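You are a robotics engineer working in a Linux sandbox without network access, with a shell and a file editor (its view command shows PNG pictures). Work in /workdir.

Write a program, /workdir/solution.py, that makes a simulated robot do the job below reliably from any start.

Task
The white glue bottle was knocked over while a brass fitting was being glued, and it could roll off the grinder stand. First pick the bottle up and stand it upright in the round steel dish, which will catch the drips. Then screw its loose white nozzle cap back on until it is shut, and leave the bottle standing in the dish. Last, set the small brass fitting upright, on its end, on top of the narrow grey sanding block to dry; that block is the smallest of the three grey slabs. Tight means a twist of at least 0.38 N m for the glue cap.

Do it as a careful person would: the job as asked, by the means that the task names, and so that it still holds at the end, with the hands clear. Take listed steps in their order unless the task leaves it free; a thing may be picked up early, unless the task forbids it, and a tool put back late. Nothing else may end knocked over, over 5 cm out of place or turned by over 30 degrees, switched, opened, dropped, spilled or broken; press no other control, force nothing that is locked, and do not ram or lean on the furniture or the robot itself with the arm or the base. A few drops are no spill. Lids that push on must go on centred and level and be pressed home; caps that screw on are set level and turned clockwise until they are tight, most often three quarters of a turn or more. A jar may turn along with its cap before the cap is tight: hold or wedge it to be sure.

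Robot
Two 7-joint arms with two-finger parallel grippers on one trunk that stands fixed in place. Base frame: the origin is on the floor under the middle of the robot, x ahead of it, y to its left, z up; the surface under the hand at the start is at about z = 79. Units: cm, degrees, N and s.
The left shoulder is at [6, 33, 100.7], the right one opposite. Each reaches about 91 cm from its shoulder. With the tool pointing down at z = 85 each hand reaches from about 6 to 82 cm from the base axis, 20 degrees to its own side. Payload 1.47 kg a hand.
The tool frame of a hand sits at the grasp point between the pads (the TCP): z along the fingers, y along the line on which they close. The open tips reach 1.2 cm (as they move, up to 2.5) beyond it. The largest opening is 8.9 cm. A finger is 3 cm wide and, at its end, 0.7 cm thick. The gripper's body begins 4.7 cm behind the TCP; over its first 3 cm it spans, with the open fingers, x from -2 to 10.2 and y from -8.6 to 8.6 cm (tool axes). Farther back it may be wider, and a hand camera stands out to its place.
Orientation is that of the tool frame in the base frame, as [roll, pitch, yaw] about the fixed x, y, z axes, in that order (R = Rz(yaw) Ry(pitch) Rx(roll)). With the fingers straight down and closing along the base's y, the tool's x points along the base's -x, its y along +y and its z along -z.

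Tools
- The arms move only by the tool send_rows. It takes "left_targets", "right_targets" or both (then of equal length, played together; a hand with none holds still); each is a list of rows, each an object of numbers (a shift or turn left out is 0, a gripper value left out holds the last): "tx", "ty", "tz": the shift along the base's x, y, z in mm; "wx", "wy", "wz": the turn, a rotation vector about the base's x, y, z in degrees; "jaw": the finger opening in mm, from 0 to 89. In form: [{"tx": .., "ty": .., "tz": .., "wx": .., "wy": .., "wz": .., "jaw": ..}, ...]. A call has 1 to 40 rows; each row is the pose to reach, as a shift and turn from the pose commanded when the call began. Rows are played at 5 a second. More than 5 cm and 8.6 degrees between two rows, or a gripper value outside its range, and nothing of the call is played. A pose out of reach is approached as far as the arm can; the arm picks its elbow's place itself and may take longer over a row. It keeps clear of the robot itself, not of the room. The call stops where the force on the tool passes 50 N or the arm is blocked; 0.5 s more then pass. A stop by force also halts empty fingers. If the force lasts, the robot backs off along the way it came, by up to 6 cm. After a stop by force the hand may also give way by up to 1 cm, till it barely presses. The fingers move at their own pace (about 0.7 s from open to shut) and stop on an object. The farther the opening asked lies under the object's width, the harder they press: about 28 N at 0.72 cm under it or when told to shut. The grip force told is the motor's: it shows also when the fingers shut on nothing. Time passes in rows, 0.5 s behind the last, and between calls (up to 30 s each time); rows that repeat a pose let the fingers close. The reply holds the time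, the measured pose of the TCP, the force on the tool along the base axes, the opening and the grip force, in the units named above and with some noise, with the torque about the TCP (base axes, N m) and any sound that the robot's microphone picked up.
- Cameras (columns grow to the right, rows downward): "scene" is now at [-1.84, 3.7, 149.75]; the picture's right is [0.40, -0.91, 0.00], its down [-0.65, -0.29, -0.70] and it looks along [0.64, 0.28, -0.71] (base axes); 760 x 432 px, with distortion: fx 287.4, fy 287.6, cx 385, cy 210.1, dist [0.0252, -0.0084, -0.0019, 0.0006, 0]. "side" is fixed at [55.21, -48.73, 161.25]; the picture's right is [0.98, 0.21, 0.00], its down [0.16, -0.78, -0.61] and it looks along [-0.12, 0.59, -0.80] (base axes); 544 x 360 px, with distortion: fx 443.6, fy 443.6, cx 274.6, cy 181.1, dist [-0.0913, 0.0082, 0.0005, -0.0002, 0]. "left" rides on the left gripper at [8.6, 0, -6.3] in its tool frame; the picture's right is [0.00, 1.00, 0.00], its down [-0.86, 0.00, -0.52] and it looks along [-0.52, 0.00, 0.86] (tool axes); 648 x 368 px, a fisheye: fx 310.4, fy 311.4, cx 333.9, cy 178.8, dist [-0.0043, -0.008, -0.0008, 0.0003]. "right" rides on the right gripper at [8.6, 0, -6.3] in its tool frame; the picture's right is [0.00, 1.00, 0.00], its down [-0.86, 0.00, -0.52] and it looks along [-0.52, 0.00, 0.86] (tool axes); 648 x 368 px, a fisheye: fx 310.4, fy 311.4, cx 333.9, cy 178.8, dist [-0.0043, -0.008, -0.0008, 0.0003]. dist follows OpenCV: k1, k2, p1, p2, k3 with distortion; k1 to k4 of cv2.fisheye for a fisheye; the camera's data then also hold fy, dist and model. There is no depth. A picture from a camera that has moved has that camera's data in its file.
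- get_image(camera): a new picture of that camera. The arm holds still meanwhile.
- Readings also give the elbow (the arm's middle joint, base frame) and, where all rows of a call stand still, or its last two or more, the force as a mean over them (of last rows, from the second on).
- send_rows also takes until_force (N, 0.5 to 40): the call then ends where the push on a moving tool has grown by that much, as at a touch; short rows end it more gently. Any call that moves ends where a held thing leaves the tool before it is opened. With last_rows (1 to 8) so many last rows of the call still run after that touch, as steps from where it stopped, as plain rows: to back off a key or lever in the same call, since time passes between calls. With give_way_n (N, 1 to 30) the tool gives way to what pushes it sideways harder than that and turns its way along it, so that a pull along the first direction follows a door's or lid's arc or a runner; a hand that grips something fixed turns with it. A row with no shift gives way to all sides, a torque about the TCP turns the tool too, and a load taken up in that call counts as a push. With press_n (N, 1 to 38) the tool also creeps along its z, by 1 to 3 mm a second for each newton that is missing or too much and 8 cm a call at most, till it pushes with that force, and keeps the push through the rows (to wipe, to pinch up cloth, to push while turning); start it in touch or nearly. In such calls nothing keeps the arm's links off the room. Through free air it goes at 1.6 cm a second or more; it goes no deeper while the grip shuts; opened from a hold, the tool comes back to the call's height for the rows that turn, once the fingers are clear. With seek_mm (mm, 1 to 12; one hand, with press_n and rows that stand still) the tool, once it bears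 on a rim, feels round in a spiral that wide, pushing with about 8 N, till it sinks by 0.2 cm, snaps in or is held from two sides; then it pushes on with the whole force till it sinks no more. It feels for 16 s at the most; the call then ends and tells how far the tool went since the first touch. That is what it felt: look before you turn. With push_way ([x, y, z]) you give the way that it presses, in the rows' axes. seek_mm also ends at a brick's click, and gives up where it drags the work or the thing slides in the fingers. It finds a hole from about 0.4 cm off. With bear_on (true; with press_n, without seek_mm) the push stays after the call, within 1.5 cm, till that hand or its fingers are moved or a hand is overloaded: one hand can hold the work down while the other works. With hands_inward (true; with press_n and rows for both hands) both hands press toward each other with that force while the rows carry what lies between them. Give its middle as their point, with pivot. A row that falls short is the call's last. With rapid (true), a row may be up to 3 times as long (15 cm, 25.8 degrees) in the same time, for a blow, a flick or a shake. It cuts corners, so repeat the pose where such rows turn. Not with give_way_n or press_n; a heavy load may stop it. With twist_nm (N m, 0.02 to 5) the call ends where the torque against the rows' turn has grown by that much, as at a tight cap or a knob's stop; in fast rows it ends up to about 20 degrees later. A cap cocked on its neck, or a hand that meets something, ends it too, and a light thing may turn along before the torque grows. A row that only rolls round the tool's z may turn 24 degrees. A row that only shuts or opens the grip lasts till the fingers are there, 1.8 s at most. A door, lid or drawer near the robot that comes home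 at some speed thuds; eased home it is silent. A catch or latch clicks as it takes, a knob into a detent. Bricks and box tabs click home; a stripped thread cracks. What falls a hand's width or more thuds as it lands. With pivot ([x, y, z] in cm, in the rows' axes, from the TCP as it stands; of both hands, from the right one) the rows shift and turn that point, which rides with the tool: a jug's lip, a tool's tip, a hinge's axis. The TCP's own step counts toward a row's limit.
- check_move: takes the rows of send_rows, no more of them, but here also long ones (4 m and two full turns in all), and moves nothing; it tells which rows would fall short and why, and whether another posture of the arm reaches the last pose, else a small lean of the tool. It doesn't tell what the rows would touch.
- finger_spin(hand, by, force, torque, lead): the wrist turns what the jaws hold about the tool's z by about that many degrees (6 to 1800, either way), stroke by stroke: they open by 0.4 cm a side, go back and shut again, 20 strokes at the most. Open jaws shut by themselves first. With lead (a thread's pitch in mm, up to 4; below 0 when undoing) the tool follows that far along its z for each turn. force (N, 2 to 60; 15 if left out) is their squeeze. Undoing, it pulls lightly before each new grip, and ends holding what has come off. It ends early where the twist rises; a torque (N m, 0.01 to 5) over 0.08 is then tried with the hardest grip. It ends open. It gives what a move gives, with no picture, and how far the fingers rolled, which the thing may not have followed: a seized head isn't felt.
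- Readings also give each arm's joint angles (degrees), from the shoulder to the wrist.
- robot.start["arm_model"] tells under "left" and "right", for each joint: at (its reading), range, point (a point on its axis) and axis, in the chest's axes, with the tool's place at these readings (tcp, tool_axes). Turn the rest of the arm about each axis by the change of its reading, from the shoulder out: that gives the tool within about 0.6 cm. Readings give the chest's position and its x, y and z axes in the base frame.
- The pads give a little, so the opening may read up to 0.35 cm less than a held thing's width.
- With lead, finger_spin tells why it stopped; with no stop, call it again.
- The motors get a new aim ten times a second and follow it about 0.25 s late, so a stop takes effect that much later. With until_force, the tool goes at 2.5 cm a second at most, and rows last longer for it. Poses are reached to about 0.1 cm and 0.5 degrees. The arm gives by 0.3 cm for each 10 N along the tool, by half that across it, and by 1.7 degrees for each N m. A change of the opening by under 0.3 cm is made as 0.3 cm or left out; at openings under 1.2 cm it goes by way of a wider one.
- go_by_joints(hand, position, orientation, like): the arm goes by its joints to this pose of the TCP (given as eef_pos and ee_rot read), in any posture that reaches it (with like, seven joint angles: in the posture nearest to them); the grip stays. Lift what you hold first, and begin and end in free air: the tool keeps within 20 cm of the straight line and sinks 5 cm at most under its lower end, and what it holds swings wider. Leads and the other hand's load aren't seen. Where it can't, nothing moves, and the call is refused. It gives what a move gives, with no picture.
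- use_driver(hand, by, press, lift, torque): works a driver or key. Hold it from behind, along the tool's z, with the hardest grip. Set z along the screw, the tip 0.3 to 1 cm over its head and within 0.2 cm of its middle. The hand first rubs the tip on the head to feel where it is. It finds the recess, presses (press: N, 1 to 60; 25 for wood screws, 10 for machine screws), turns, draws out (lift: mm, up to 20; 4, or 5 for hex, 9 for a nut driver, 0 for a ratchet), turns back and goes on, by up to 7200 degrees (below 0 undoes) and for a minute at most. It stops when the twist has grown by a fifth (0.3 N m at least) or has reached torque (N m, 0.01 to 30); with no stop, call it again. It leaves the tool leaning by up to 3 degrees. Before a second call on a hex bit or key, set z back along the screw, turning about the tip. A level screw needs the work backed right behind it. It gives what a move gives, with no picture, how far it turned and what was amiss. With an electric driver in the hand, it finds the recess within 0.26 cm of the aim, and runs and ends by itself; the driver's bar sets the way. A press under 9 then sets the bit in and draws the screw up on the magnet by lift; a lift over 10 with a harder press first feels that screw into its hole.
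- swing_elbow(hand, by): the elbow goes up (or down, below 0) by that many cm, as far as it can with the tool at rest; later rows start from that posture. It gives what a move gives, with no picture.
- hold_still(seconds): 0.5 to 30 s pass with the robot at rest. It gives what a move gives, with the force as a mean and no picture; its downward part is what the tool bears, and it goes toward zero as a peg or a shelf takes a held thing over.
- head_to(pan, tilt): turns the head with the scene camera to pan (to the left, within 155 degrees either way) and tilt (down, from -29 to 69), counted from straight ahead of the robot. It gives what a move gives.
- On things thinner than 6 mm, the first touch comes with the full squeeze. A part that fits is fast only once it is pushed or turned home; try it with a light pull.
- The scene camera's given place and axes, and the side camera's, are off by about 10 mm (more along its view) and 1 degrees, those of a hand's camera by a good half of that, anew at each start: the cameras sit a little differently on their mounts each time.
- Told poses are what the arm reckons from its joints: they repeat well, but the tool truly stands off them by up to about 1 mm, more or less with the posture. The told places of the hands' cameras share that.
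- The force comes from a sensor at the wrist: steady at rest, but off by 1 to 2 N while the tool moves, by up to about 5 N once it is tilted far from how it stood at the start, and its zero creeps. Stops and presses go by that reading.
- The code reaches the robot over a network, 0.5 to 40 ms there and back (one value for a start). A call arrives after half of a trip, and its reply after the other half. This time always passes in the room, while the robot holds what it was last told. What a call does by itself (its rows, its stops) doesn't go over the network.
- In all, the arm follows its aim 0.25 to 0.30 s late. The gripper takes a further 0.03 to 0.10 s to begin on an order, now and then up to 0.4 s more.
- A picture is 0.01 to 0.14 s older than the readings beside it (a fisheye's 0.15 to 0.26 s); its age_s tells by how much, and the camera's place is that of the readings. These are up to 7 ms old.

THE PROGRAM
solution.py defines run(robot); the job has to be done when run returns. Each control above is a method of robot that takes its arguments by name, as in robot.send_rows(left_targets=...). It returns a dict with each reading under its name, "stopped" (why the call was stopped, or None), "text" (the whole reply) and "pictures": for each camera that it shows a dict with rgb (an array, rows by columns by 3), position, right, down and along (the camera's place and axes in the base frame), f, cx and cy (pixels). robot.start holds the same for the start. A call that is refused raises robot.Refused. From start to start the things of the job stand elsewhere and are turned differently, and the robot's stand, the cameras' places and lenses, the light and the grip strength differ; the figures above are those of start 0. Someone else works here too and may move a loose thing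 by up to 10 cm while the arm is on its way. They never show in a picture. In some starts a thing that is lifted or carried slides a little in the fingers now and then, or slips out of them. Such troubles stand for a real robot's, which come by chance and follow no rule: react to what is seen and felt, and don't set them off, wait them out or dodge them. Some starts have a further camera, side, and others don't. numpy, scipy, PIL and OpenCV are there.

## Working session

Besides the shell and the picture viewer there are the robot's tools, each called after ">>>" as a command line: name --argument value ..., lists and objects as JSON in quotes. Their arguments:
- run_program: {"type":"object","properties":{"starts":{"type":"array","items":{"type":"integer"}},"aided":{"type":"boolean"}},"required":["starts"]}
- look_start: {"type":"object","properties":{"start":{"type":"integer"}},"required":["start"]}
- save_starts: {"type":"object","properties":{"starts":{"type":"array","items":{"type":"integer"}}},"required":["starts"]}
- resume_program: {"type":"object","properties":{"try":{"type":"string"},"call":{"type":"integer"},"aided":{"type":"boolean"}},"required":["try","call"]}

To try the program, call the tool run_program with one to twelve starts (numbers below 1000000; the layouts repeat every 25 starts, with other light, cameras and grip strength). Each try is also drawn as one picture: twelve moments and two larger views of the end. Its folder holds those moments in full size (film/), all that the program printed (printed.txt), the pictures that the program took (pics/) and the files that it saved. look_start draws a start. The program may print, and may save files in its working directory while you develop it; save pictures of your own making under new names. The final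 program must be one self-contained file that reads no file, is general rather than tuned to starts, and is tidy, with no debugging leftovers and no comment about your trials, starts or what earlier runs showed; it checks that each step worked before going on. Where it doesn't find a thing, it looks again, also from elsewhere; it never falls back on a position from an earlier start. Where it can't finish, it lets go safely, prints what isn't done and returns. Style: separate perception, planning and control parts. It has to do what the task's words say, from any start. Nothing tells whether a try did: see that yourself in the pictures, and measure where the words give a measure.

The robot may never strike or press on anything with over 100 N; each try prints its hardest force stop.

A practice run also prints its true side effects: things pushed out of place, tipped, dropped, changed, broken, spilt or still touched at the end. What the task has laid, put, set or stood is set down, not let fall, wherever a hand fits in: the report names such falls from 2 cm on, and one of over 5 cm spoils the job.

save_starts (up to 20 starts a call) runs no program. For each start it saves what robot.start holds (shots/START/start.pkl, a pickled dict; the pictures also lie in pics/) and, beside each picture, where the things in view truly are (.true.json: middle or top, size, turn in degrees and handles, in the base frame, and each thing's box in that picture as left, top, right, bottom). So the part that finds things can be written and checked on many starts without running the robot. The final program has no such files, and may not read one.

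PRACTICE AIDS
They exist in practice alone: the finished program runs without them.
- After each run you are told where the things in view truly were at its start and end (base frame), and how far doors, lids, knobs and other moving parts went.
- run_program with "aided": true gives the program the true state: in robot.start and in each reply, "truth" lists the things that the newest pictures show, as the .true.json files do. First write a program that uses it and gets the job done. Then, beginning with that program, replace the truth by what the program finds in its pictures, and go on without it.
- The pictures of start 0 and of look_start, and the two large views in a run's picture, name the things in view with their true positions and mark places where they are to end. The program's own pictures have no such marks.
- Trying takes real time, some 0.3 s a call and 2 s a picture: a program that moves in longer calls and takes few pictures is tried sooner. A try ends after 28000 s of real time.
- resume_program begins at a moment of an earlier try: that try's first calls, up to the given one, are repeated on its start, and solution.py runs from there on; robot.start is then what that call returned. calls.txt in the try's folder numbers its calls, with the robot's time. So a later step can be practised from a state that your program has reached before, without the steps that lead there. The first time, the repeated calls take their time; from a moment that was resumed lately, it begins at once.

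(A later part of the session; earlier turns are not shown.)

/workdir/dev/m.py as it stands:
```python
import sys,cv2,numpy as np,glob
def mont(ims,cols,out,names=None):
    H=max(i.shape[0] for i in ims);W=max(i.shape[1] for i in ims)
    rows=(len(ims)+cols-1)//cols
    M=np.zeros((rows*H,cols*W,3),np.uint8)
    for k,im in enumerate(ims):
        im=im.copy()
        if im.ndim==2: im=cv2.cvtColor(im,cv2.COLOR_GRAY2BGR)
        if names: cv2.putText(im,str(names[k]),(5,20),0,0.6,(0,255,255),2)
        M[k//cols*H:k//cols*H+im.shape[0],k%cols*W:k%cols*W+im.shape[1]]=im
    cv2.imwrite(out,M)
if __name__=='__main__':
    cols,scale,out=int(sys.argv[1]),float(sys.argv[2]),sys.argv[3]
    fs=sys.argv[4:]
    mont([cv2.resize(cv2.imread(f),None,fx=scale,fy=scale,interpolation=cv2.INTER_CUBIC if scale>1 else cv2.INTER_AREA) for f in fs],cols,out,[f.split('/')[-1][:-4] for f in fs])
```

View /tmp/a.png

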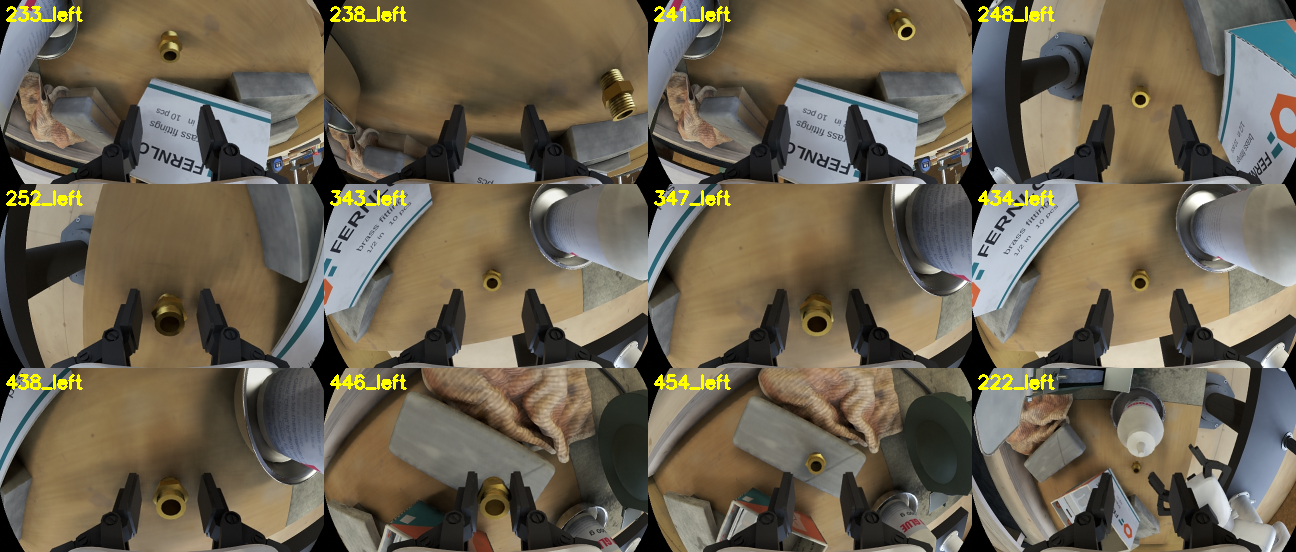

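>>> run_program --starts '[560400,670506,780610,890713]'

```text
start 560400: the program ran to its end; ended at 370 s after 215 calls; force stops 0; side effects: none; picture: runs/037_start560400/film.png
truly, at the start (base frame, cm): wood glue bottle middle [39.3, 10.1, 82.6], turned -90.0 degrees; steel parts dish middle [52.9, -10.7, 81.1], turned -174.0 degrees; brass fitting middle [50.0, 6.0, 80.6], turned -90.0 degrees; grey sanding block middle [73.2, 1.6, 84.0], turned -145.0 degrees; fittings box middle [60.2, 16.6, 89.0], turned -57.0 degrees; eye shield middle [62.0, -18.4, 106.1], turned to 0.0 degrees (shut 100.0, open 0.0); tool rest middle [53.6, -18.5, 88.0], slid to 0.0 (shut 0.0, open 2.2); tool rest clamp knob middle [52.7, -22.1, 87.1], turned to 180.0 degrees (shut 0.0, open 180.0); clear fittings pack middle [66.1, 16.1, 86.8], turned -57.0 degrees; glue cap middle [40.0, -10.0, 81.1], turned -90.0 degrees; concrete paver middle [57.4, 33.7, 81.5], turned -57.0 degrees; grey lapping stone middle [63.5, 37.7, 85.5], turned -31.0 degrees; belt roller middle [37.9, -40.3, 87.9], turned to 0.0 degrees (shut 0.0, open 360.0); grinding wheel middle [64.2, -18.7, 89.7], turned to 0.0 degrees (shut 0.0, open 360.0); grinder switch middle [55.7, -29.5, 82.1], turned to -14.0 degrees (shut -14.0, open 14.0); wide pine packer middle [73.2, 1.8, 80.5], turned -145.0 degrees
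truly, at the end (base frame, cm): wood glue bottle middle [52.9, -10.8, 88.7], turned 141.0 degrees; steel parts dish middle [52.9, -10.7, 81.1], turned -174.0 degrees; brass fitting middle [72.7, 1.3, 87.6], turned -118.0 degrees; grey sanding block middle [73.1, 1.6, 84.0], turned -145.0 degrees; belt roller middle [37.9, -40.3, 87.9], turned to 0.0 degrees (shut 0.0, open 360.0); tool rest clamp knob middle [52.7, -22.1, 87.1], turned to 180.0 degrees (shut 0.0, open 180.0); quench pot middle [42.0, -60.0, 83.5], turned -90.0 degrees; glue cap middle [52.9, -10.8, 99.2], turned -19.0 degrees; tool rest middle [53.6, -18.5, 88.0], slid to 0.0 (shut 0.0, open 2.2); eye shield middle [62.0, -18.4, 106.1], turned to 0.0 degrees (shut 100.0, open 0.0); rusty steel wedge middle [51.5, 64.0, 90.7], turned -12.0 degrees
truly, parts that move: eye shield turns from 100 (shut) to 0 (open) degrees: 0 at the start, 0 to 0 on the way, 0 at the end; tool rest slides from 0 (shut) to 22 (open) mm: 0 at the start, 0 to 0 on the way, 0 at the end; tool rest clamp knob turns from 0 (shut) to 180 (open) degrees: 180 at the start, 180 to 180 on the way, 180 at the end; belt roller turns from 0 (shut) to 360 (open) degrees: 0 at the start, 0 to 0 on the way, 0 at the end; grinding wheel turns from 0 (shut) to 360 (open) degrees: 0 at the start, 0 to 0 on the way, 0 at the end; grinder switch turns from -14 (shut) to 14 (open) degrees: -14 at the start, -14 to -14 on the way, -14 at the end
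done: stand the glue bottle in the dish
cap tightened to 0.51 N m
done: screw the cap on
done: stand the brass fitting on the block

start 670506: the program ran to its end; ended at 382 s after 227 calls; force stops 0; side effects: none; picture: runs/037_start670506/film.png
truly, at the start (base frame, cm): wood glue bottle middle [39.3, 10.1, 82.6], turned -90.0 degrees; steel parts dish middle [52.2, -9.6, 81.1], turned -178.0 degrees; brass fitting middle [50.0, 6.0, 80.6], turned -90.0 degrees; grey sanding block middle [73.2, 1.6, 84.0], turned -145.0 degrees; eye shield middle [62.0, -18.4, 106.1], turned to 0.0 degrees (shut 100.0, open 0.0); tool rest middle [53.6, -18.5, 88.0], slid to 0.0 (shut 0.0, open 2.2); tool rest clamp knob middle [52.7, -22.1, 87.1], turned to 180.0 degrees (shut 0.0, open 180.0); fittings box middle [60.2, 16.6, 89.0], turned -57.0 degrees; grinding wheel middle [64.2, -18.7, 89.7], turned to 0.0 degrees (shut 0.0, open 360.0); glue cap middle [40.0, -10.0, 81.1], turned -90.0 degrees; concrete paver middle [57.4, 33.7, 81.5], turned -57.0 degrees; clear fittings pack middle [66.1, 16.1, 86.8], turned -57.0 degrees; grinder switch middle [55.7, -29.5, 82.1], turned to -14.0 degrees (shut -14.0, open 14.0); grey lapping stone middle [63.5, 37.7, 85.5], turned -31.0 degrees; belt roller middle [37.9, -40.3, 87.9], turned to 0.0 degrees (shut 0.0, open 360.0); orange rag middle [77.4, -10.2, 83.1], its own corners [[68.6, -5.3, 79.5], [67.3, -14.6, 79.2], [88.5, -18.3, 80.3], [87.2, 2.5, 81.0]], 49% lying open
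truly, at the end (base frame, cm): wood glue bottle middle [52.3, -9.5, 88.7], turned 142.0 degrees; steel parts dish middle [52.2, -9.6, 81.1], turned -178.0 degrees; brass fitting middle [72.9, 1.4, 87.6], turned -104.0 degrees; grey sanding block middle [73.2, 1.6, 84.0], turned -145.0 degrees; belt roller middle [37.9, -40.3, 87.9], turned to 0.0 degrees (shut 0.0, open 360.0); tool rest clamp knob middle [52.7, -22.1, 87.1], turned to 180.0 degrees (shut 0.0, open 180.0); quench pot middle [42.0, -60.0, 83.5], turned -90.0 degrees; glue cap middle [52.3, -9.5, 99.2], turned 55.0 degrees; tool rest middle [53.6, -18.5, 88.0], slid to 0.0 (shut 0.0, open 2.2); eye shield middle [62.0, -18.4, 106.1], turned to 0.0 degrees (shut 100.0, open 0.0); rusty steel wedge middle [51.5, 64.0, 90.7], turned -12.0 degrees
truly, parts that move: eye shield turns from 100 (shut) to 0 (open) degrees: 0 at the start, 0 to 0 on the way, 0 at the end; tool rest slides from 0 (shut) to 22 (open) mm: 0 at the start, 0 to 0 on the way, 0 at the end; tool rest clamp knob turns from 0 (shut) to 180 (open) degrees: 180 at the start, 180 to 180 on the way, 180 at the end; grinding wheel turns from 0 (shut) to 360 (open) degrees: 0 at the start, 0 to 0 on the way, 0 at the end; grinder switch turns from -14 (shut) to 14 (open) degrees: -14 at the start, -14 to -14 on the way, -14 at the end; belt roller turns from 0 (shut) to 360 (open) degrees: 0 at the start, 0 to 0 on the way, 0 at the end
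done: stand the glue bottle in the dish
cap tightened to 0.52 N m
done: screw the cap on
done: stand the brass fitting on the block

start 780610: the program ran to its end; ended at 354 s after 211 calls; force stops 0; side effects: none; picture: runs/037_start780610/film.png
truly, at the start (base frame, cm): wood glue bottle middle [44.3, 5.1, 82.6], turned -90.0 degrees; steel parts dish middle [56.9, -13.9, 81.1], turned -132.0 degrees; brass fitting middle [55.0, 1.0, 80.6], turned -90.0 degrees; grey sanding block middle [78.1, -3.4, 84.0], turned -145.0 degrees; tool rest middle [58.6, -23.5, 88.0], slid to 0.0 (shut 0.0, open 2.2); eye shield middle [67.0, -23.4, 106.1], turned to 0.0 degrees (shut 100.0, open 0.0); tool rest clamp knob middle [57.7, -27.1, 87.1], turned to 180.0 degrees (shut 0.0, open 180.0); glue cap middle [45.0, -15.0, 81.1], turned -90.0 degrees; grinding wheel middle [69.2, -23.7, 89.7], turned to 0.0 degrees (shut 0.0, open 360.0); belt roller middle [42.9, -45.3, 87.9], turned to 0.0 degrees (shut 0.0, open 360.0); grinder switch middle [60.7, -34.5, 82.1], turned to -14.0 degrees (shut -14.0, open 14.0); fittings box middle [65.2, 11.6, 89.0], turned -57.0 degrees; concrete paver middle [62.4, 28.7, 81.5], turned -57.0 degrees; clear fittings pack middle [71.1, 11.1, 86.8], turned -57.0 degrees; grey lapping stone middle [68.5, 32.7, 85.5], turned -31.0 degrees
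truly, at the end (base frame, cm): wood glue bottle middle [56.8, -13.7, 88.7], turned 141.0 degrees; steel parts dish middle [56.9, -13.9, 81.1], turned -132.0 degrees; brass fitting middle [74.8, -5.6, 87.6], turned -89.0 degrees; grey sanding block middle [78.2, -3.4, 84.0], turned -145.0 degrees; belt roller middle [42.9, -45.3, 87.9], turned to 0.0 degrees (shut 0.0, open 360.0); glue cap middle [56.8, -13.7, 99.2], turned -20.0 degrees; tool rest clamp knob middle [57.7, -27.1, 87.1], turned to 180.0 degrees (shut 0.0, open 180.0)
truly, parts that move: tool rest slides from 0 (shut) to 22 (open) mm: 0 at the start, 0 to 0 on the way, 0 at the end; eye shield turns from 100 (shut) to 0 (open) degrees: 0 at the start, 0 to 0 on the way, 0 at the end; tool rest clamp knob turns from 0 (shut) to 180 (open) degrees: 180 at the start, 180 to 180 on the way, 180 at the end; grinding wheel turns from 0 (shut) to 360 (open) degrees: 0 at the start, 0 to 0 on the way, 0 at the end; belt roller turns from 0 (shut) to 360 (open) degrees: 0 at the start, 0 to 0 on the way, 0 at the end; grinder switch turns from -14 (shut) to 14 (open) degrees: -14 at the start, -14 to -14 on the way, -14 at the end
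done: stand the glue bottle in the dish
cap tightened to 0.51 N m
done: screw the cap on
done: stand the brass fitting on the block

start 890713: the program ran to its end; ended at 379 s after 224 calls; force stops 0; side effects: none; picture: runs/037_start890713/film.png
truly, at the start (base frame, cm): wood glue bottle middle [39.3, 15.1, 82.6], turned -90.0 degrees; steel parts dish middle [50.5, -5.1, 81.1], turned -9.0 degrees; brass fitting middle [50.0, 11.0, 80.6], turned -90.0 degrees; grey sanding block middle [73.1, 6.7, 84.0], turned -145.0 degrees; eye shield middle [62.0, -13.4, 106.1], turned to 0.0 degrees (shut 100.0, open 0.0); tool rest middle [53.6, -13.5, 88.0], slid to 0.0 (shut 0.0, open 2.2); tool rest clamp knob middle [52.7, -17.1, 87.1], turned to 180.0 degrees (shut 0.0, open 180.0); fittings box middle [60.2, 21.6, 89.0], turned -57.0 degrees; grinding wheel middle [64.2, -13.7, 89.7], turned to 0.0 degrees (shut 0.0, open 360.0); glue cap middle [40.0, -5.0, 81.1], turned -90.0 degrees; grinder switch middle [55.7, -24.5, 82.1], turned to -14.0 degrees (shut -14.0, open 14.0); concrete paver middle [57.4, 38.7, 81.5], turned -57.0 degrees; belt roller middle [37.9, -35.3, 87.9], turned to 0.0 degrees (shut 0.0, open 360.0); clear fittings pack middle [66.1, 21.1, 86.8], turned -57.0 degrees; grey lapping stone middle [63.5, 42.7, 85.5], turned -31.0 degrees; orange rag middle [77.4, -5.2, 83.1], its own corners [[68.6, -0.3, 79.5], [67.3, -9.6, 79.2], [88.5, -13.3, 80.3], [87.2, 7.6, 81.0]], 49% lying open
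truly, at the end (base frame, cm): wood glue bottle middle [51.1, -5.3, 88.7], turned 117.0 degrees; steel parts dish middle [50.5, -5.1, 81.1], turned -9.0 degrees; brass fitting middle [72.1, 5.9, 87.6], turned -130.0 degrees; grey sanding block middle [73.2, 6.6, 84.0], turned -145.0 degrees; belt roller middle [37.9, -35.3, 87.9], turned to 0.0 degrees (shut 0.0, open 360.0); quench pot middle [42.0, -55.0, 83.5], turned -90.0 degrees; tool rest clamp knob middle [52.7, -17.1, 87.1], turned to 180.0 degrees (shut 0.0, open 180.0); glue cap middle [51.1, -5.3, 99.2], turned 27.0 degrees
truly, parts that move: eye shield turns from 100 (shut) to 0 (open) degrees: 0 at the start, 0 to 0 on the way, 0 at the end; tool rest slides from 0 (shut) to 22 (open) mm: 0 at the start, 0 to 0 on the way, 0 at the end; tool rest clamp knob turns from 0 (shut) to 180 (open) degrees: 180 at the start, 180 to 180 on the way, 180 at the end; grinding wheel turns from 0 (shut) to 360 (open) degrees: 0 at the start, 0 to 0 on the way, 0 at the end; grinder switch turns from -14 (shut) to 14 (open) degrees: -14 at the start, -14 to -14 on the way, -14 at the end; belt roller turns from 0 (shut) to 360 (open) degrees: 0 at the start, 0 to 0 on the way, 0 at the end
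done: stand the glue bottle in the dish
cap tightened to 0.51 N m
done: screw the cap on
done: stand the brass fitting on the block
```

>>> run_program --starts '[901,13018,24721,35822]'

```text
start 901: the program ran to its end; ended at 381 s after 221 calls; force stops 0; side effects: none; picture: runs/038_start901/film.png
truly, at the start (base frame, cm): wood glue bottle middle [34.3, 15.1, 82.6], turned -90.0 degrees; steel parts dish middle [45.4, -0.8, 81.1], turned 176.0 degrees; brass fitting middle [45.0, 11.0, 80.6], turned -90.0 degrees; grey sanding block middle [68.2, 6.6, 84.0], turned -145.0 degrees; eye shield middle [57.0, -13.4, 106.1], turned to 0.0 degrees (shut 100.0, open 0.0); tool rest middle [48.6, -13.5, 88.0], slid to 0.0 (shut 0.0, open 2.2); tool rest clamp knob middle [47.7, -17.1, 87.1], turned to 180.0 degrees (shut 0.0, open 180.0); grinding wheel middle [59.2, -13.7, 89.7], turned to 0.0 degrees (shut 0.0, open 360.0); fittings box middle [55.2, 21.6, 89.0], turned -57.0 degrees; glue cap middle [35.0, -5.0, 81.1], turned -90.0 degrees; grinder switch middle [50.7, -24.5, 82.1], turned to -14.0 degrees (shut -14.0, open 14.0); clear fittings pack middle [61.1, 21.1, 86.8], turned -57.0 degrees; concrete paver middle [52.4, 38.7, 81.5], turned -57.0 degrees; grey lapping stone middle [58.5, 42.7, 85.5], turned -31.0 degrees; belt roller middle [32.9, -35.3, 87.9], turned to 0.0 degrees (shut 0.0, open 360.0); orange rag middle [72.4, -5.2, 83.1], its own corners [[63.6, -0.3, 79.5], [62.3, -9.6, 79.2], [83.5, -13.3, 80.3], [82.2, 7.5, 81.0]], 49% lying open
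truly, at the end (base frame, cm): wood glue bottle middle [45.4, -1.1, 88.7], turned 152.0 degrees; steel parts dish middle [45.4, -0.8, 81.1], turned 175.0 degrees; brass fitting middle [67.8, 6.5, 87.6], turned -126.0 degrees; grey sanding block middle [68.2, 6.6, 84.0], turned -145.0 degrees; belt roller middle [32.9, -35.3, 87.9], turned to 0.0 degrees (shut 0.0, open 360.0); quench pot middle [37.0, -55.0, 83.5], turned -90.0 degrees; tool rest clamp knob middle [47.7, -17.1, 87.1], turned to 180.0 degrees (shut 0.0, open 180.0); eye shield middle [57.0, -13.4, 106.1], turned to 0.0 degrees (shut 100.0, open 0.0); tool rest middle [48.6, -13.5, 88.0], slid to 0.0 (shut 0.0, open 2.2); concrete paver middle [52.4, 38.7, 81.5], turned -57.0 degrees; grinder switch middle [50.7, -24.5, 82.1], turned to -14.0 degrees (shut -14.0, open 14.0); fittings box middle [55.2, 21.6, 89.0], turned -57.0 degrees; glue cap middle [45.4, -1.1, 99.2], turned 11.0 degrees; grey lapping stone middle [58.5, 42.7, 85.5], turned -31.0 degrees
truly, parts that move: eye shield turns from 100 (shut) to 0 (open) degrees: 0 at the start, 0 to 0 on the way, 0 at the end; tool rest slides from 0 (shut) to 22 (open) mm: 0 at the start, 0 to 0 on the way, 0 at the end; tool rest clamp knob turns from 0 (shut) to 180 (open) degrees: 180 at the start, 180 to 180 on the way, 180 at the end; grinding wheel turns from 0 (shut) to 360 (open) degrees: 0 at the start, 0 to 0 on the way, 0 at the end; grinder switch turns from -14 (shut) to 14 (open) degrees: -14 at the start, -14 to -14 on the way, -14 at the end; belt roller turns from 0 (shut) to 360 (open) degrees: 0 at the start, 0 to 0 on the way, 0 at the end
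done: stand the glue bottle in the dish
cap tightened to 0.48 N m
done: screw the cap on
done: stand the brass fitting on the block

start 13018: the program ran to its end; ended at 365 s after 219 calls; force stops 0; side effects: none; picture: runs/038_start13018/film.png
truly, at the start (base frame, cm): wood glue bottle middle [44.3, 5.1, 82.6], turned -90.0 degrees; steel parts dish middle [57.0, -14.1, 81.1], turned 0.0 degrees; brass fitting middle [55.0, 1.0, 80.6], turned -90.0 degrees; grey sanding block middle [78.1, -3.4, 84.0], turned -145.0 degrees; fittings box middle [65.2, 11.6, 89.0], turned -57.0 degrees; glue cap middle [45.0, -15.0, 81.1], turned -90.0 degrees; concrete paver middle [62.4, 28.7, 81.5], turned -57.0 degrees; eye shield middle [67.0, -23.4, 106.1], turned to 0.0 degrees (shut 100.0, open 0.0); tool rest middle [58.6, -23.5, 88.0], slid to 0.0 (shut 0.0, open 2.2); tool rest clamp knob middle [57.7, -27.1, 87.1], turned to 180.0 degrees (shut 0.0, open 180.0); grey lapping stone middle [68.5, 32.7, 85.5], turned -31.0 degrees; clear fittings pack middle [71.1, 11.1, 86.8], turned -57.0 degrees; belt roller middle [42.9, -45.3, 87.9], turned to 0.0 degrees (shut 0.0, open 360.0); grinding wheel middle [69.2, -23.7, 89.7], turned to 0.0 degrees (shut 0.0, open 360.0); grinder switch middle [60.7, -34.5, 82.1], turned to -14.0 degrees (shut -14.0, open 14.0); rusty steel wedge middle [56.5, 59.0, 90.7], turned -12.0 degrees
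truly, at the end (base frame, cm): wood glue bottle middle [57.0, -14.0, 88.7], turned 153.0 degrees; steel parts dish middle [57.0, -14.1, 81.1], turned 0.0 degrees; brass fitting middle [78.0, -3.5, 87.6], turned -42.0 degrees; grey sanding block middle [78.2, -3.4, 84.0], turned -145.0 degrees; belt roller middle [42.9, -45.3, 87.9], turned to 0.0 degrees (shut 0.0, open 360.0); glue cap middle [57.0, -14.0, 99.2], turned -20.0 degrees; tool rest clamp knob middle [57.7, -27.1, 87.1], turned to 180.0 degrees (shut 0.0, open 180.0)
truly, parts that move: eye shield turns from 100 (shut) to 0 (open) degrees: 0 at the start, 0 to 0 on the way, 0 at the end; tool rest slides from 0 (shut) to 22 (open) mm: 0 at the start, 0 to 0 on the way, 0 at the end; tool rest clamp knob turns from 0 (shut) to 180 (open) degrees: 180 at the start, 180 to 180 on the way, 180 at the end; belt roller turns from 0 (shut) to 360 (open) degrees: 0 at the start, 0 to 0 on the way, 0 at the end; grinding wheel turns from 0 (shut) to 360 (open) degrees: 0 at the start, 0 to 0 on the way, 0 at the end; grinder switch turns from -14 (shut) to 14 (open) degrees: -14 at the start, -14 to -14 on the way, -14 at the end
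done: stand the glue bottle in the dish
cap tightened to 0.55 N m
done: screw the cap on
done: stand the brass fitting on the block

start 24721: the program ran to its end; ended at 365 s after 215 calls; force stops 0; side effects: none; picture: runs/038_start24721/film.png
truly, at the start (base frame, cm): wood glue bottle middle [39.3, 10.1, 82.6], turned -90.0 degrees; steel parts dish middle [49.7, -11.9, 81.1], turned 97.0 degrees; brass fitting middle [50.0, 6.0, 80.6], turned -90.0 degrees; grey sanding block middle [73.2, 1.6, 84.0], turned -145.0 degrees; tool rest middle [53.6, -18.5, 88.0], slid to 0.0 (shut 0.0, open 2.2); eye shield middle [62.0, -18.4, 106.1], turned to 0.0 degrees (shut 100.0, open 0.0); tool rest clamp knob middle [52.7, -22.1, 87.1], turned to 180.0 degrees (shut 0.0, open 180.0); glue cap middle [40.0, -10.0, 81.1], turned -90.0 degrees; grinding wheel middle [64.2, -18.7, 89.7], turned to 0.0 degrees (shut 0.0, open 360.0); grinder switch middle [55.7, -29.5, 82.1], turned to -14.0 degrees (shut -14.0, open 14.0); belt roller middle [37.9, -40.3, 87.9], turned to 0.0 degrees (shut 0.0, open 360.0); fittings box middle [60.2, 16.6, 89.0], turned -57.0 degrees; clear fittings pack middle [66.1, 16.1, 86.8], turned -57.0 degrees; orange rag middle [77.4, -10.2, 83.1], its own corners [[68.6, -5.3, 79.5], [67.3, -14.6, 79.2], [88.5, -18.3, 80.3], [87.2, 2.5, 81.0]], 49% lying open; wide pine packer middle [73.2, 1.8, 80.5], turned -145.0 degrees; concrete paver middle [57.4, 33.7, 81.5], turned -57.0 degrees
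truly, at the end (base frame, cm): wood glue bottle middle [49.1, -12.0, 88.7], turned 128.0 degrees; steel parts dish middle [49.7, -11.9, 81.1], turned 97.0 degrees; brass fitting middle [72.8, 1.4, 87.6], turned -103.0 degrees; grey sanding block middle [73.2, 1.6, 84.0], turned -145.0 degrees; belt roller middle [37.9, -40.3, 87.9], turned to 0.0 degrees (shut 0.0, open 360.0); glue cap middle [49.1, -12.0, 99.2], turned -168.0 degrees; tool rest clamp knob middle [52.7, -22.1, 87.1], turned to 180.0 degrees (shut 0.0, open 180.0); quench pot middle [42.0, -60.0, 83.5], turned -90.0 degrees; tool rest middle [53.6, -18.5, 88.0], slid to -0.0 (shut 0.0, open 2.2); eye shield middle [62.0, -18.4, 106.1], turned to 0.0 degrees (shut 100.0, open 0.0); rusty steel wedge middle [51.5, 64.0, 90.7], turned -12.0 degrees
truly, parts that move: tool rest slides from 0 (shut) to 22 (open) mm: 0 at the start, 0 to 0 on the way, -0 at the end; eye shield turns from 100 (shut) to 0 (open) degrees: 0 at the start, 0 to 0 on the way, 0 at the end; tool rest clamp knob turns from 0 (shut) to 180 (open) degrees: 180 at the start, 180 to 180 on the way, 180 at the end; grinding wheel turns from 0 (shut) to 360 (open) degrees: 0 at the start, 0 to 0 on the way, 0 at the end; grinder switch turns from -14 (shut) to 14 (open) degrees: -14 at the start, -14 to -14 on the way, -14 at the end; belt roller turns from 0 (shut) to 360 (open) degrees: 0 at the start, 0 to 0 on the way, 0 at the end
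done: stand the glue bottle in the dish
cap tightened to 0.55 N m
done: screw the cap on
done: stand the brass fitting on the block

start 35822: the program ran to its end; ended at 446 s after 251 calls; force stops 0; side effects: none; picture: runs/038_start35822/film.png
truly, at the start (base frame, cm): wood glue bottle middle [39.3, 10.1, 82.6], turned -90.0 degrees; steel parts dish middle [49.6, -10.4, 81.1], turned 0.0 degrees; brass fitting middle [50.0, 6.0, 80.6], turned -90.0 degrees; grey sanding block middle [73.2, 1.6, 84.0], turned -145.0 degrees; eye shield middle [62.0, -18.4, 106.1], turned to 0.0 degrees (shut 100.0, open 0.0); tool rest middle [53.6, -18.5, 88.0], slid to 0.0 (shut 0.0, open 2.2); tool rest clamp knob middle [52.7, -22.1, 87.1], turned to 180.0 degrees (shut 0.0, open 180.0); glue cap middle [40.0, -10.0, 81.1], turned -90.0 degrees; fittings box middle [60.2, 16.6, 89.0], turned -57.0 degrees; grinding wheel middle [64.2, -18.7, 89.7], turned to 0.0 degrees (shut 0.0, open 360.0); belt roller middle [37.9, -40.3, 87.9], turned to 0.0 degrees (shut 0.0, open 360.0); grinder switch middle [55.7, -29.5, 82.1], turned to -14.0 degrees (shut -14.0, open 14.0); concrete paver middle [57.4, 33.7, 81.5], turned -57.0 degrees; clear fittings pack middle [66.1, 16.1, 86.8], turned -57.0 degrees; grey lapping stone middle [63.5, 37.7, 85.5], turned -31.0 degrees
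truly, at the end (base frame, cm): wood glue bottle middle [49.3, -10.3, 88.7], turned 128.0 degrees; steel parts dish middle [49.6, -10.4, 81.1], turned 0.0 degrees; brass fitting middle [72.6, 1.3, 87.6], turned -116.0 degrees; grey sanding block middle [73.1, 1.6, 84.0], turned -145.0 degrees; belt roller middle [37.9, -40.3, 87.9], turned to 0.0 degrees (shut 0.0, open 360.0); glue cap middle [49.3, -10.3, 99.2], turned 52.0 degrees; tool rest clamp knob middle [52.7, -22.1, 87.1], turned to 180.0 degrees (shut 0.0, open 180.0); quench pot middle [42.0, -60.0, 83.5], turned -90.0 degrees; tool rest middle [53.6, -18.5, 88.0], slid to 0.0 (shut 0.0, open 2.2); eye shield middle [62.0, -18.4, 106.1], turned to 0.0 degrees (shut 100.0, open 0.0); rusty steel wedge middle [51.5, 64.0, 90.7], turned -12.0 degrees
truly, parts that move: eye shield turns from 100 (shut) to 0 (open) degrees: 0 at the start, 0 to 0 on the way, 0 at the end; tool rest slides from 0 (shut) to 22 (open) mm: 0 at the start, 0 to 0 on the way, 0 at the end; tool rest clamp knob turns from 0 (shut) to 180 (open) degrees: 180 at the start, 180 to 180 on the way, 180 at the end; grinding wheel turns from 0 (shut) to 360 (open) degrees: 0 at the start, 0 to 0 on the way, 0 at the end; belt roller turns from 0 (shut) to 360 (open) degrees: 0 at the start, 0 to 0 on the way, 0 at the end; grinder switch turns from -14 (shut) to 14 (open) degrees: -14 at the start, -14 to -14 on the way, -14 at the end
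done: stand the glue bottle in the dish
cap tightened to 0.55 N m
done: screw the cap on
done: stand the brass fitting on the block
```

```bash
cd /workdir; g(){ ls runs/$1/pics/*.png | grep -v '/000' | sed -n "$2p"; }; ls runs/038_start35822/pics/*.png | grep -v /000 | xargs -n1 basename | sed -n '21,60p' | tr '\n' ' '; python3 dev/m.py 3 0.62 /tmp/a.png $(g 036_start120002 32) $(g 036_start120002 '$') $(g 036_start230104 32) $(g 038_start35822 21) $(g 038_start35822 22) $(g 038_start35822 23) $(g 038_start35822 24) $(g 038_start35822 25) $(g 038_start35822 26)
```

```text
098_right.png 103_right.png 118_left.png 121_right.png 138_right.png 140_right.png 152_left.png 156_left.png 163_left.png 172_left.png 182_right.png 187_right.png 200_left.png 204_left.png 208_right.png 244_right.png 246_right.png 257_left.png 261_left.png 270_left.png 273_left.png 281_left.png 
```

View /tmp/a.png

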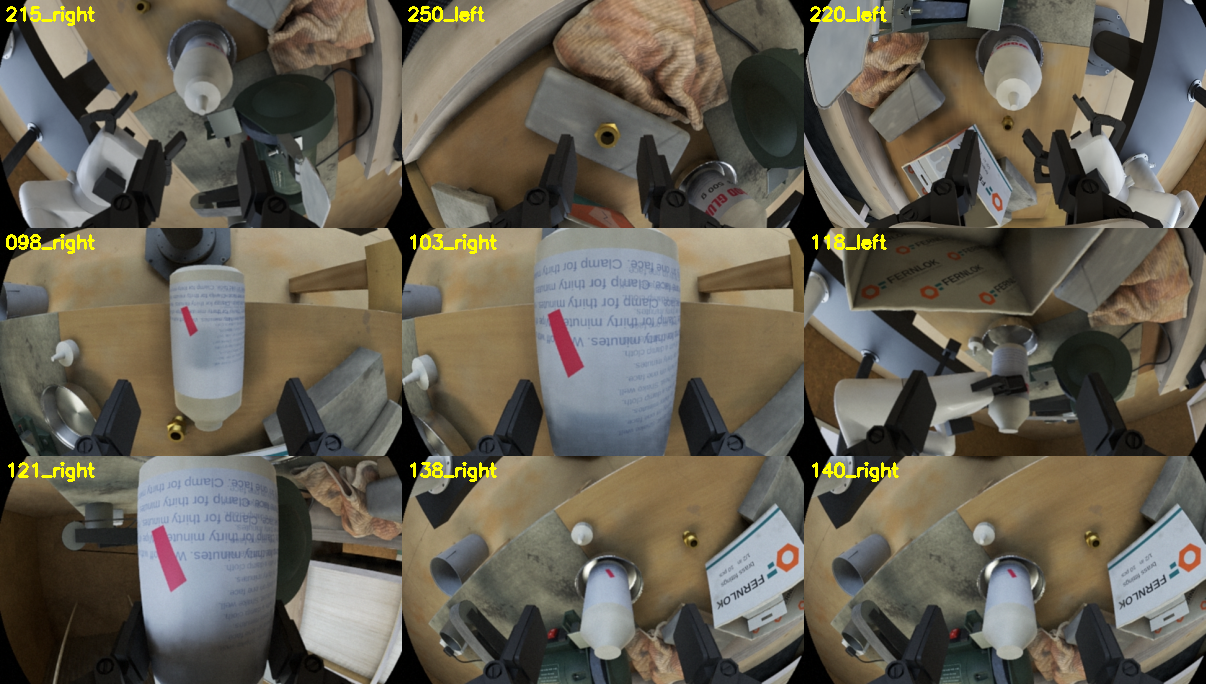

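>>> run_program --starts '[46903,57005,68107,79208]'

```text
start 46903: the program ran to its end; ended at 519 s after 316 calls; force stops 0; side effects: brass nipple tipped; picture: runs/039_start46903/film.png
truly, at the start (base frame, cm): wood glue bottle middle [34.3, 15.1, 82.6], turned -90.0 degrees; steel parts dish middle [46.8, -6.0, 81.1], turned -14.0 degrees; brass fitting middle [45.0, 11.0, 80.6], turned -90.0 degrees; grey sanding block middle [68.1, 6.7, 84.0], turned -145.0 degrees; eye shield middle [57.0, -13.4, 106.1], turned to 0.0 degrees (shut 100.0, open 0.0); tool rest middle [48.6, -13.5, 88.0], slid to 0.0 (shut 0.0, open 2.2); tool rest clamp knob middle [47.7, -17.1, 87.1], turned to 180.0 degrees (shut 0.0, open 180.0); fittings box middle [55.2, 21.6, 89.0], turned -57.0 degrees; grinding wheel middle [59.2, -13.7, 89.7], turned to 0.0 degrees (shut 0.0, open 360.0); glue cap middle [35.0, -5.0, 81.1], turned -90.0 degrees; belt roller middle [32.9, -35.3, 87.9], turned to 0.0 degrees (shut 0.0, open 360.0); grinder switch middle [50.7, -24.5, 82.1], turned to -14.0 degrees (shut -14.0, open 14.0); clear fittings pack middle [61.1, 21.1, 86.8], turned -57.0 degrees; concrete paver middle [52.4, 38.7, 81.5], turned -57.0 degrees; grey lapping stone middle [58.5, 42.7, 85.5], turned -31.0 degrees
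truly, at the end (base frame, cm): wood glue bottle middle [46.3, -5.9, 88.7], turned 141.0 degrees; steel parts dish middle [46.8, -6.0, 81.1], turned -14.0 degrees; brass fitting middle [68.1, 6.8, 87.6], turned -96.0 degrees; grey sanding block middle [68.2, 6.6, 84.0], turned -145.0 degrees; belt roller middle [32.9, -35.3, 87.9], turned to 0.0 degrees (shut 0.0, open 360.0); quench pot middle [37.0, -55.0, 83.5], turned -90.0 degrees; tool rest clamp knob middle [47.7, -17.1, 87.1], turned to 180.0 degrees (shut 0.0, open 180.0); glue cap middle [46.3, -5.9, 99.2], turned -3.0 degrees; eye shield middle [57.0, -13.4, 106.1], turned to 0.0 degrees (shut 100.0, open 0.0); tool rest middle [48.6, -13.5, 88.0], slid to 0.0 (shut 0.0, open 2.2); concrete paver middle [52.4, 38.7, 81.5], turned -57.0 degrees; grinder switch middle [50.7, -24.5, 82.1], turned to -14.0 degrees (shut -14.0, open 14.0); fittings box middle [55.2, 21.6, 89.0], turned -57.0 degrees; grey lapping stone middle [58.5, 42.7, 85.5], turned -31.0 degrees; rusty steel wedge middle [46.5, 69.0, 90.7], turned -12.0 degrees
truly, parts that move: eye shield turns from 100 (shut) to 0 (open) degrees: 0 at the start, 0 to 0 on the way, 0 at the end; tool rest slides from 0 (shut) to 22 (open) mm: 0 at the start, 0 to 0 on the way, 0 at the end; tool rest clamp knob turns from 0 (shut) to 180 (open) degrees: 180 at the start, 180 to 180 on the way, 180 at the end; grinding wheel turns from 0 (shut) to 360 (open) degrees: 0 at the start, 0 to 0 on the way, 0 at the end; belt roller turns from 0 (shut) to 360 (open) degrees: 0 at the start, 0 to 0 on the way, 0 at the end; grinder switch turns from -14 (shut) to 14 (open) degrees: -14 at the start, -14 to -14 on the way, -14 at the end
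done: stand the glue bottle in the dish
cap tightened to 0.54 N m
done: screw the cap on
setback: the brass fitting is not in the left hand
done: stand the brass fitting on the block

start 57005: the program ran to its end; ended at 362 s after 216 calls; force stops 0; side effects: none; picture: runs/039_start57005/film.png
truly, at the start (base frame, cm): wood glue bottle middle [39.3, 10.1, 82.6], turned -90.0 degrees; steel parts dish middle [53.3, -8.0, 81.1], turned -95.0 degrees; brass fitting middle [50.0, 6.0, 80.6], turned -90.0 degrees; grey sanding block middle [73.1, 1.7, 84.0], turned -145.0 degrees; eye shield middle [62.0, -18.4, 106.1], turned to 0.0 degrees (shut 100.0, open 0.0); tool rest middle [53.6, -18.5, 88.0], slid to 0.0 (shut 0.0, open 2.2); fittings box middle [60.2, 16.6, 89.0], turned -57.0 degrees; glue cap middle [40.0, -10.0, 81.1], turned -90.0 degrees; tool rest clamp knob middle [52.7, -22.1, 87.1], turned to 180.0 degrees (shut 0.0, open 180.0); concrete paver middle [57.4, 33.7, 81.5], turned -57.0 degrees; clear fittings pack middle [66.1, 16.1, 86.8], turned -57.0 degrees; grinding wheel middle [64.2, -18.7, 89.7], turned to 0.0 degrees (shut 0.0, open 360.0); grey lapping stone middle [63.5, 37.7, 85.5], turned -31.0 degrees; belt roller middle [37.9, -40.3, 87.9], turned to 0.0 degrees (shut 0.0, open 360.0); grinder switch middle [55.7, -29.5, 82.1], turned to -14.0 degrees (shut -14.0, open 14.0)
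truly, at the end (base frame, cm): wood glue bottle middle [53.8, -8.1, 88.7], turned 165.0 degrees; steel parts dish middle [53.3, -8.0, 81.1], turned -96.0 degrees; brass fitting middle [72.5, 1.1, 87.6], turned -116.0 degrees; grey sanding block middle [73.2, 1.6, 84.0], turned -145.0 degrees; belt roller middle [37.9, -40.3, 87.9], turned to 0.0 degrees (shut 0.0, open 360.0); tool rest clamp knob middle [52.7, -22.1, 87.1], turned to 180.0 degrees (shut 0.0, open 180.0); quench pot middle [42.0, -60.0, 83.5], turned -90.0 degrees; tool rest middle [53.6, -18.5, 88.0], slid to 0.0 (shut 0.0, open 2.2); eye shield middle [62.0, -18.4, 106.1], turned to 0.0 degrees (shut 100.0, open 0.0); rusty steel wedge middle [51.5, 64.0, 90.7], turned -12.0 degrees; glue cap middle [53.8, -8.1, 99.2], turned 41.0 degrees
truly, parts that move: eye shield turns from 100 (shut) to 0 (open) degrees: 0 at the start, 0 to 0 on the way, 0 at the end; tool rest slides from 0 (shut) to 22 (open) mm: 0 at the start, 0 to 0 on the way, 0 at the end; tool rest clamp knob turns from 0 (shut) to 180 (open) degrees: 180 at the start, 180 to 180 on the way, 180 at the end; grinding wheel turns from 0 (shut) to 360 (open) degrees: 0 at the start, 0 to 0 on the way, 0 at the end; belt roller turns from 0 (shut) to 360 (open) degrees: 0 at the start, 0 to 0 on the way, 0 at the end; grinder switch turns from -14 (shut) to 14 (open) degrees: -14 at the start, -14 to -14 on the way, -14 at the end
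done: stand the glue bottle in the dish
cap tightened to 0.50 N m
done: screw the cap on
done: stand the brass fitting on the block

start 68107: the program ran to its end; ended at 581 s after 345 calls; force stops 0; side effects: none; picture: runs/039_start68107/film.png
truly, at the start (base frame, cm): wood glue bottle middle [39.3, 15.1, 82.6], turned -90.0 degrees; steel parts dish middle [52.9, -2.9, 81.1], turned -78.0 degrees; brass fitting middle [50.0, 11.0, 80.6], turned -90.0 degrees; grey sanding block middle [73.2, 6.6, 84.0], turned -145.0 degrees; eye shield middle [62.0, -13.4, 106.1], turned to 0.0 degrees (shut 100.0, open 0.0); tool rest middle [53.6, -13.5, 88.0], slid to 0.0 (shut 0.0, open 2.2); tool rest clamp knob middle [52.7, -17.1, 87.1], turned to 180.0 degrees (shut 0.0, open 180.0); glue cap middle [40.0, -5.0, 81.1], turned -90.0 degrees; grinding wheel middle [64.2, -13.7, 89.7], turned to 0.0 degrees (shut 0.0, open 360.0); grinder switch middle [55.7, -24.5, 82.1], turned to -14.0 degrees (shut -14.0, open 14.0); fittings box middle [60.2, 21.6, 89.0], turned -57.0 degrees; belt roller middle [37.9, -35.3, 87.9], turned to 0.0 degrees (shut 0.0, open 360.0); concrete paver middle [57.4, 38.7, 81.5], turned -57.0 degrees; clear fittings pack middle [66.1, 21.1, 86.8], turned -57.0 degrees; grey lapping stone middle [63.5, 42.7, 85.5], turned -31.0 degrees; orange rag middle [77.4, -5.2, 83.1], its own corners [[68.6, -0.3, 79.5], [67.3, -9.6, 79.2], [88.5, -13.3, 80.3], [87.2, 7.5, 81.0]], 49% lying open
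truly, at the end (base frame, cm): wood glue bottle middle [53.0, -3.2, 88.7], turned 141.0 degrees; steel parts dish middle [52.9, -2.9, 81.1], turned -78.0 degrees; brass fitting middle [73.4, 6.9, 87.6], turned 143.0 degrees; grey sanding block middle [73.2, 6.6, 84.0], turned -145.0 degrees; belt roller middle [37.9, -35.3, 87.9], turned to 0.0 degrees (shut 0.0, open 360.0); quench pot middle [42.0, -55.0, 83.5], turned -90.0 degrees; tool rest clamp knob middle [52.7, -17.1, 87.1], turned to 180.0 degrees (shut 0.0, open 180.0)
truly, parts that move: eye shield turns from 100 (shut) to 0 (open) degrees: 0 at the start, 0 to 0 on the way, 0 at the end; tool rest slides from 0 (shut) to 22 (open) mm: 0 at the start, 0 to 0 on the way, 0 at the end; tool rest clamp knob turns from 0 (shut) to 180 (open) degrees: 180 at the start, 180 to 180 on the way, 180 at the end; grinding wheel turns from 0 (shut) to 360 (open) degrees: 0 at the start, 0 to 0 on the way, 0 at the end; grinder switch turns from -14 (shut) to 14 (open) degrees: -14 at the start, -14 to -14 on the way, -14 at the end; belt roller turns from 0 (shut) to 360 (open) degrees: 0 at the start, 0 to 0 on the way, 0 at the end
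done: stand the glue bottle in the dish
cap tightened to 0.57 N m
done: screw the cap on
setback: the brass fitting is not in the left hand
done: stand the brass fitting on the block

start 79208: the program ran to its end; ended at 372 s after 217 calls; force stops 0; side effects: none; picture: runs/039_start79208/film.png
truly, at the start (base frame, cm): wood glue bottle middle [34.3, 5.1, 82.6], turned -90.0 degrees; steel parts dish middle [44.8, -15.5, 81.1], turned -7.0 degrees; brass fitting middle [45.0, 1.0, 80.6], turned -90.0 degrees; grey sanding block middle [68.1, -3.3, 84.0], turned -145.0 degrees; fittings box middle [55.2, 11.6, 89.0], turned -57.0 degrees; eye shield middle [57.0, -23.4, 106.1], turned to 0.0 degrees (shut 100.0, open 0.0); clear fittings pack middle [61.1, 11.1, 86.8], turned -57.0 degrees; concrete paver middle [52.4, 28.7, 81.5], turned -57.0 degrees; tool rest middle [48.6, -23.5, 88.0], slid to 0.0 (shut 0.0, open 2.2); grey lapping stone middle [58.5, 32.7, 85.5], turned -31.0 degrees; tool rest clamp knob middle [47.7, -27.1, 87.1], turned to 180.0 degrees (shut 0.0, open 180.0); glue cap middle [35.0, -15.0, 81.1], turned -90.0 degrees; grinding wheel middle [59.2, -23.7, 89.7], turned to 0.0 degrees (shut 0.0, open 360.0); belt roller middle [32.9, -45.3, 87.9], turned to 0.0 degrees (shut 0.0, open 360.0); grinder switch middle [50.7, -34.5, 82.1], turned to -14.0 degrees (shut -14.0, open 14.0); wide pine packer middle [68.2, -3.2, 80.5], turned -145.0 degrees
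truly, at the end (base frame, cm): wood glue bottle middle [44.9, -15.4, 88.7], turned 141.0 degrees; steel parts dish middle [44.8, -15.5, 81.1], turned -7.0 degrees; brass fitting middle [67.9, -3.5, 87.6], turned -115.0 degrees; grey sanding block middle [68.2, -3.4, 84.0], turned -145.0 degrees; belt roller middle [32.9, -45.3, 87.9], turned to 0.0 degrees (shut 0.0, open 360.0); glue cap middle [44.9, -15.4, 99.2], turned 116.0 degrees; tool rest clamp knob middle [47.7, -27.1, 87.1], turned to 180.0 degrees (shut 0.0, open 180.0); eye shield middle [57.0, -23.4, 106.1], turned to 0.0 degrees (shut 100.0, open 0.0); tool rest middle [48.6, -23.5, 88.0], slid to 0.0 (shut 0.0, open 2.2); rusty steel wedge middle [46.5, 59.0, 90.7], turned -12.0 degrees; grinder switch middle [50.7, -34.5, 82.1], turned to -14.0 degrees (shut -14.0, open 14.0); quench pot middle [37.0, -65.0, 83.5], turned -90.0 degrees; concrete paver middle [52.4, 28.7, 81.5], turned -57.0 degrees; grey lapping stone middle [58.5, 32.7, 85.5], turned -31.0 degrees; grinding wheel middle [59.2, -23.7, 89.7], turned to 0.0 degrees (shut 0.0, open 360.0)
truly, parts that move: eye shield turns from 100 (shut) to 0 (open) degrees: 0 at the start, 0 to 0 on the way, 0 at the end; tool rest slides from 0 (shut) to 22 (open) mm: 0 at the start, 0 to 0 on the way, 0 at the end; tool rest clamp knob turns from 0 (shut) to 180 (open) degrees: 180 at the start, 180 to 180 on the way, 180 at the end; grinding wheel turns from 0 (shut) to 360 (open) degrees: 0 at the start, 0 to 0 on the way, 0 at the end; belt roller turns from 0 (shut) to 360 (open) degrees: 0 at the start, 0 to 0 on the way, 0 at the end; grinder switch turns from -14 (shut) to 14 (open) degrees: -14 at the start, -14 to -14 on the way, -14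 at the end
done: stand the glue bottle in the dish
cap tightened to 0.54 N m
done: screw the cap on
done: stand the brass fitting on the block
```

```bash
cd /workdir; md5sum solution.py; ls; ls -d */ | head -50; wc -l src/*.py solution.py
```

```text
67acf2af607efcf3d318b3d6694663d3  solution.py
__pycache__
build.sh
dev
pics
runs
shots
solution.py
src
start0
__pycache__/
dev/
pics/
runs/
shots/
src/
start0/
   211 src/1a_models.py
    70 src/1b_shapes.py
    39 src/1c_things.py
   196 src/2a_views.py
   191 src/2b_find.py
   123 src/2c_scene.py
   434 src/3_planning.py
   118 src/4_control.py
   414 src/5_job.py
  1796 solution.py
  3592 total
```

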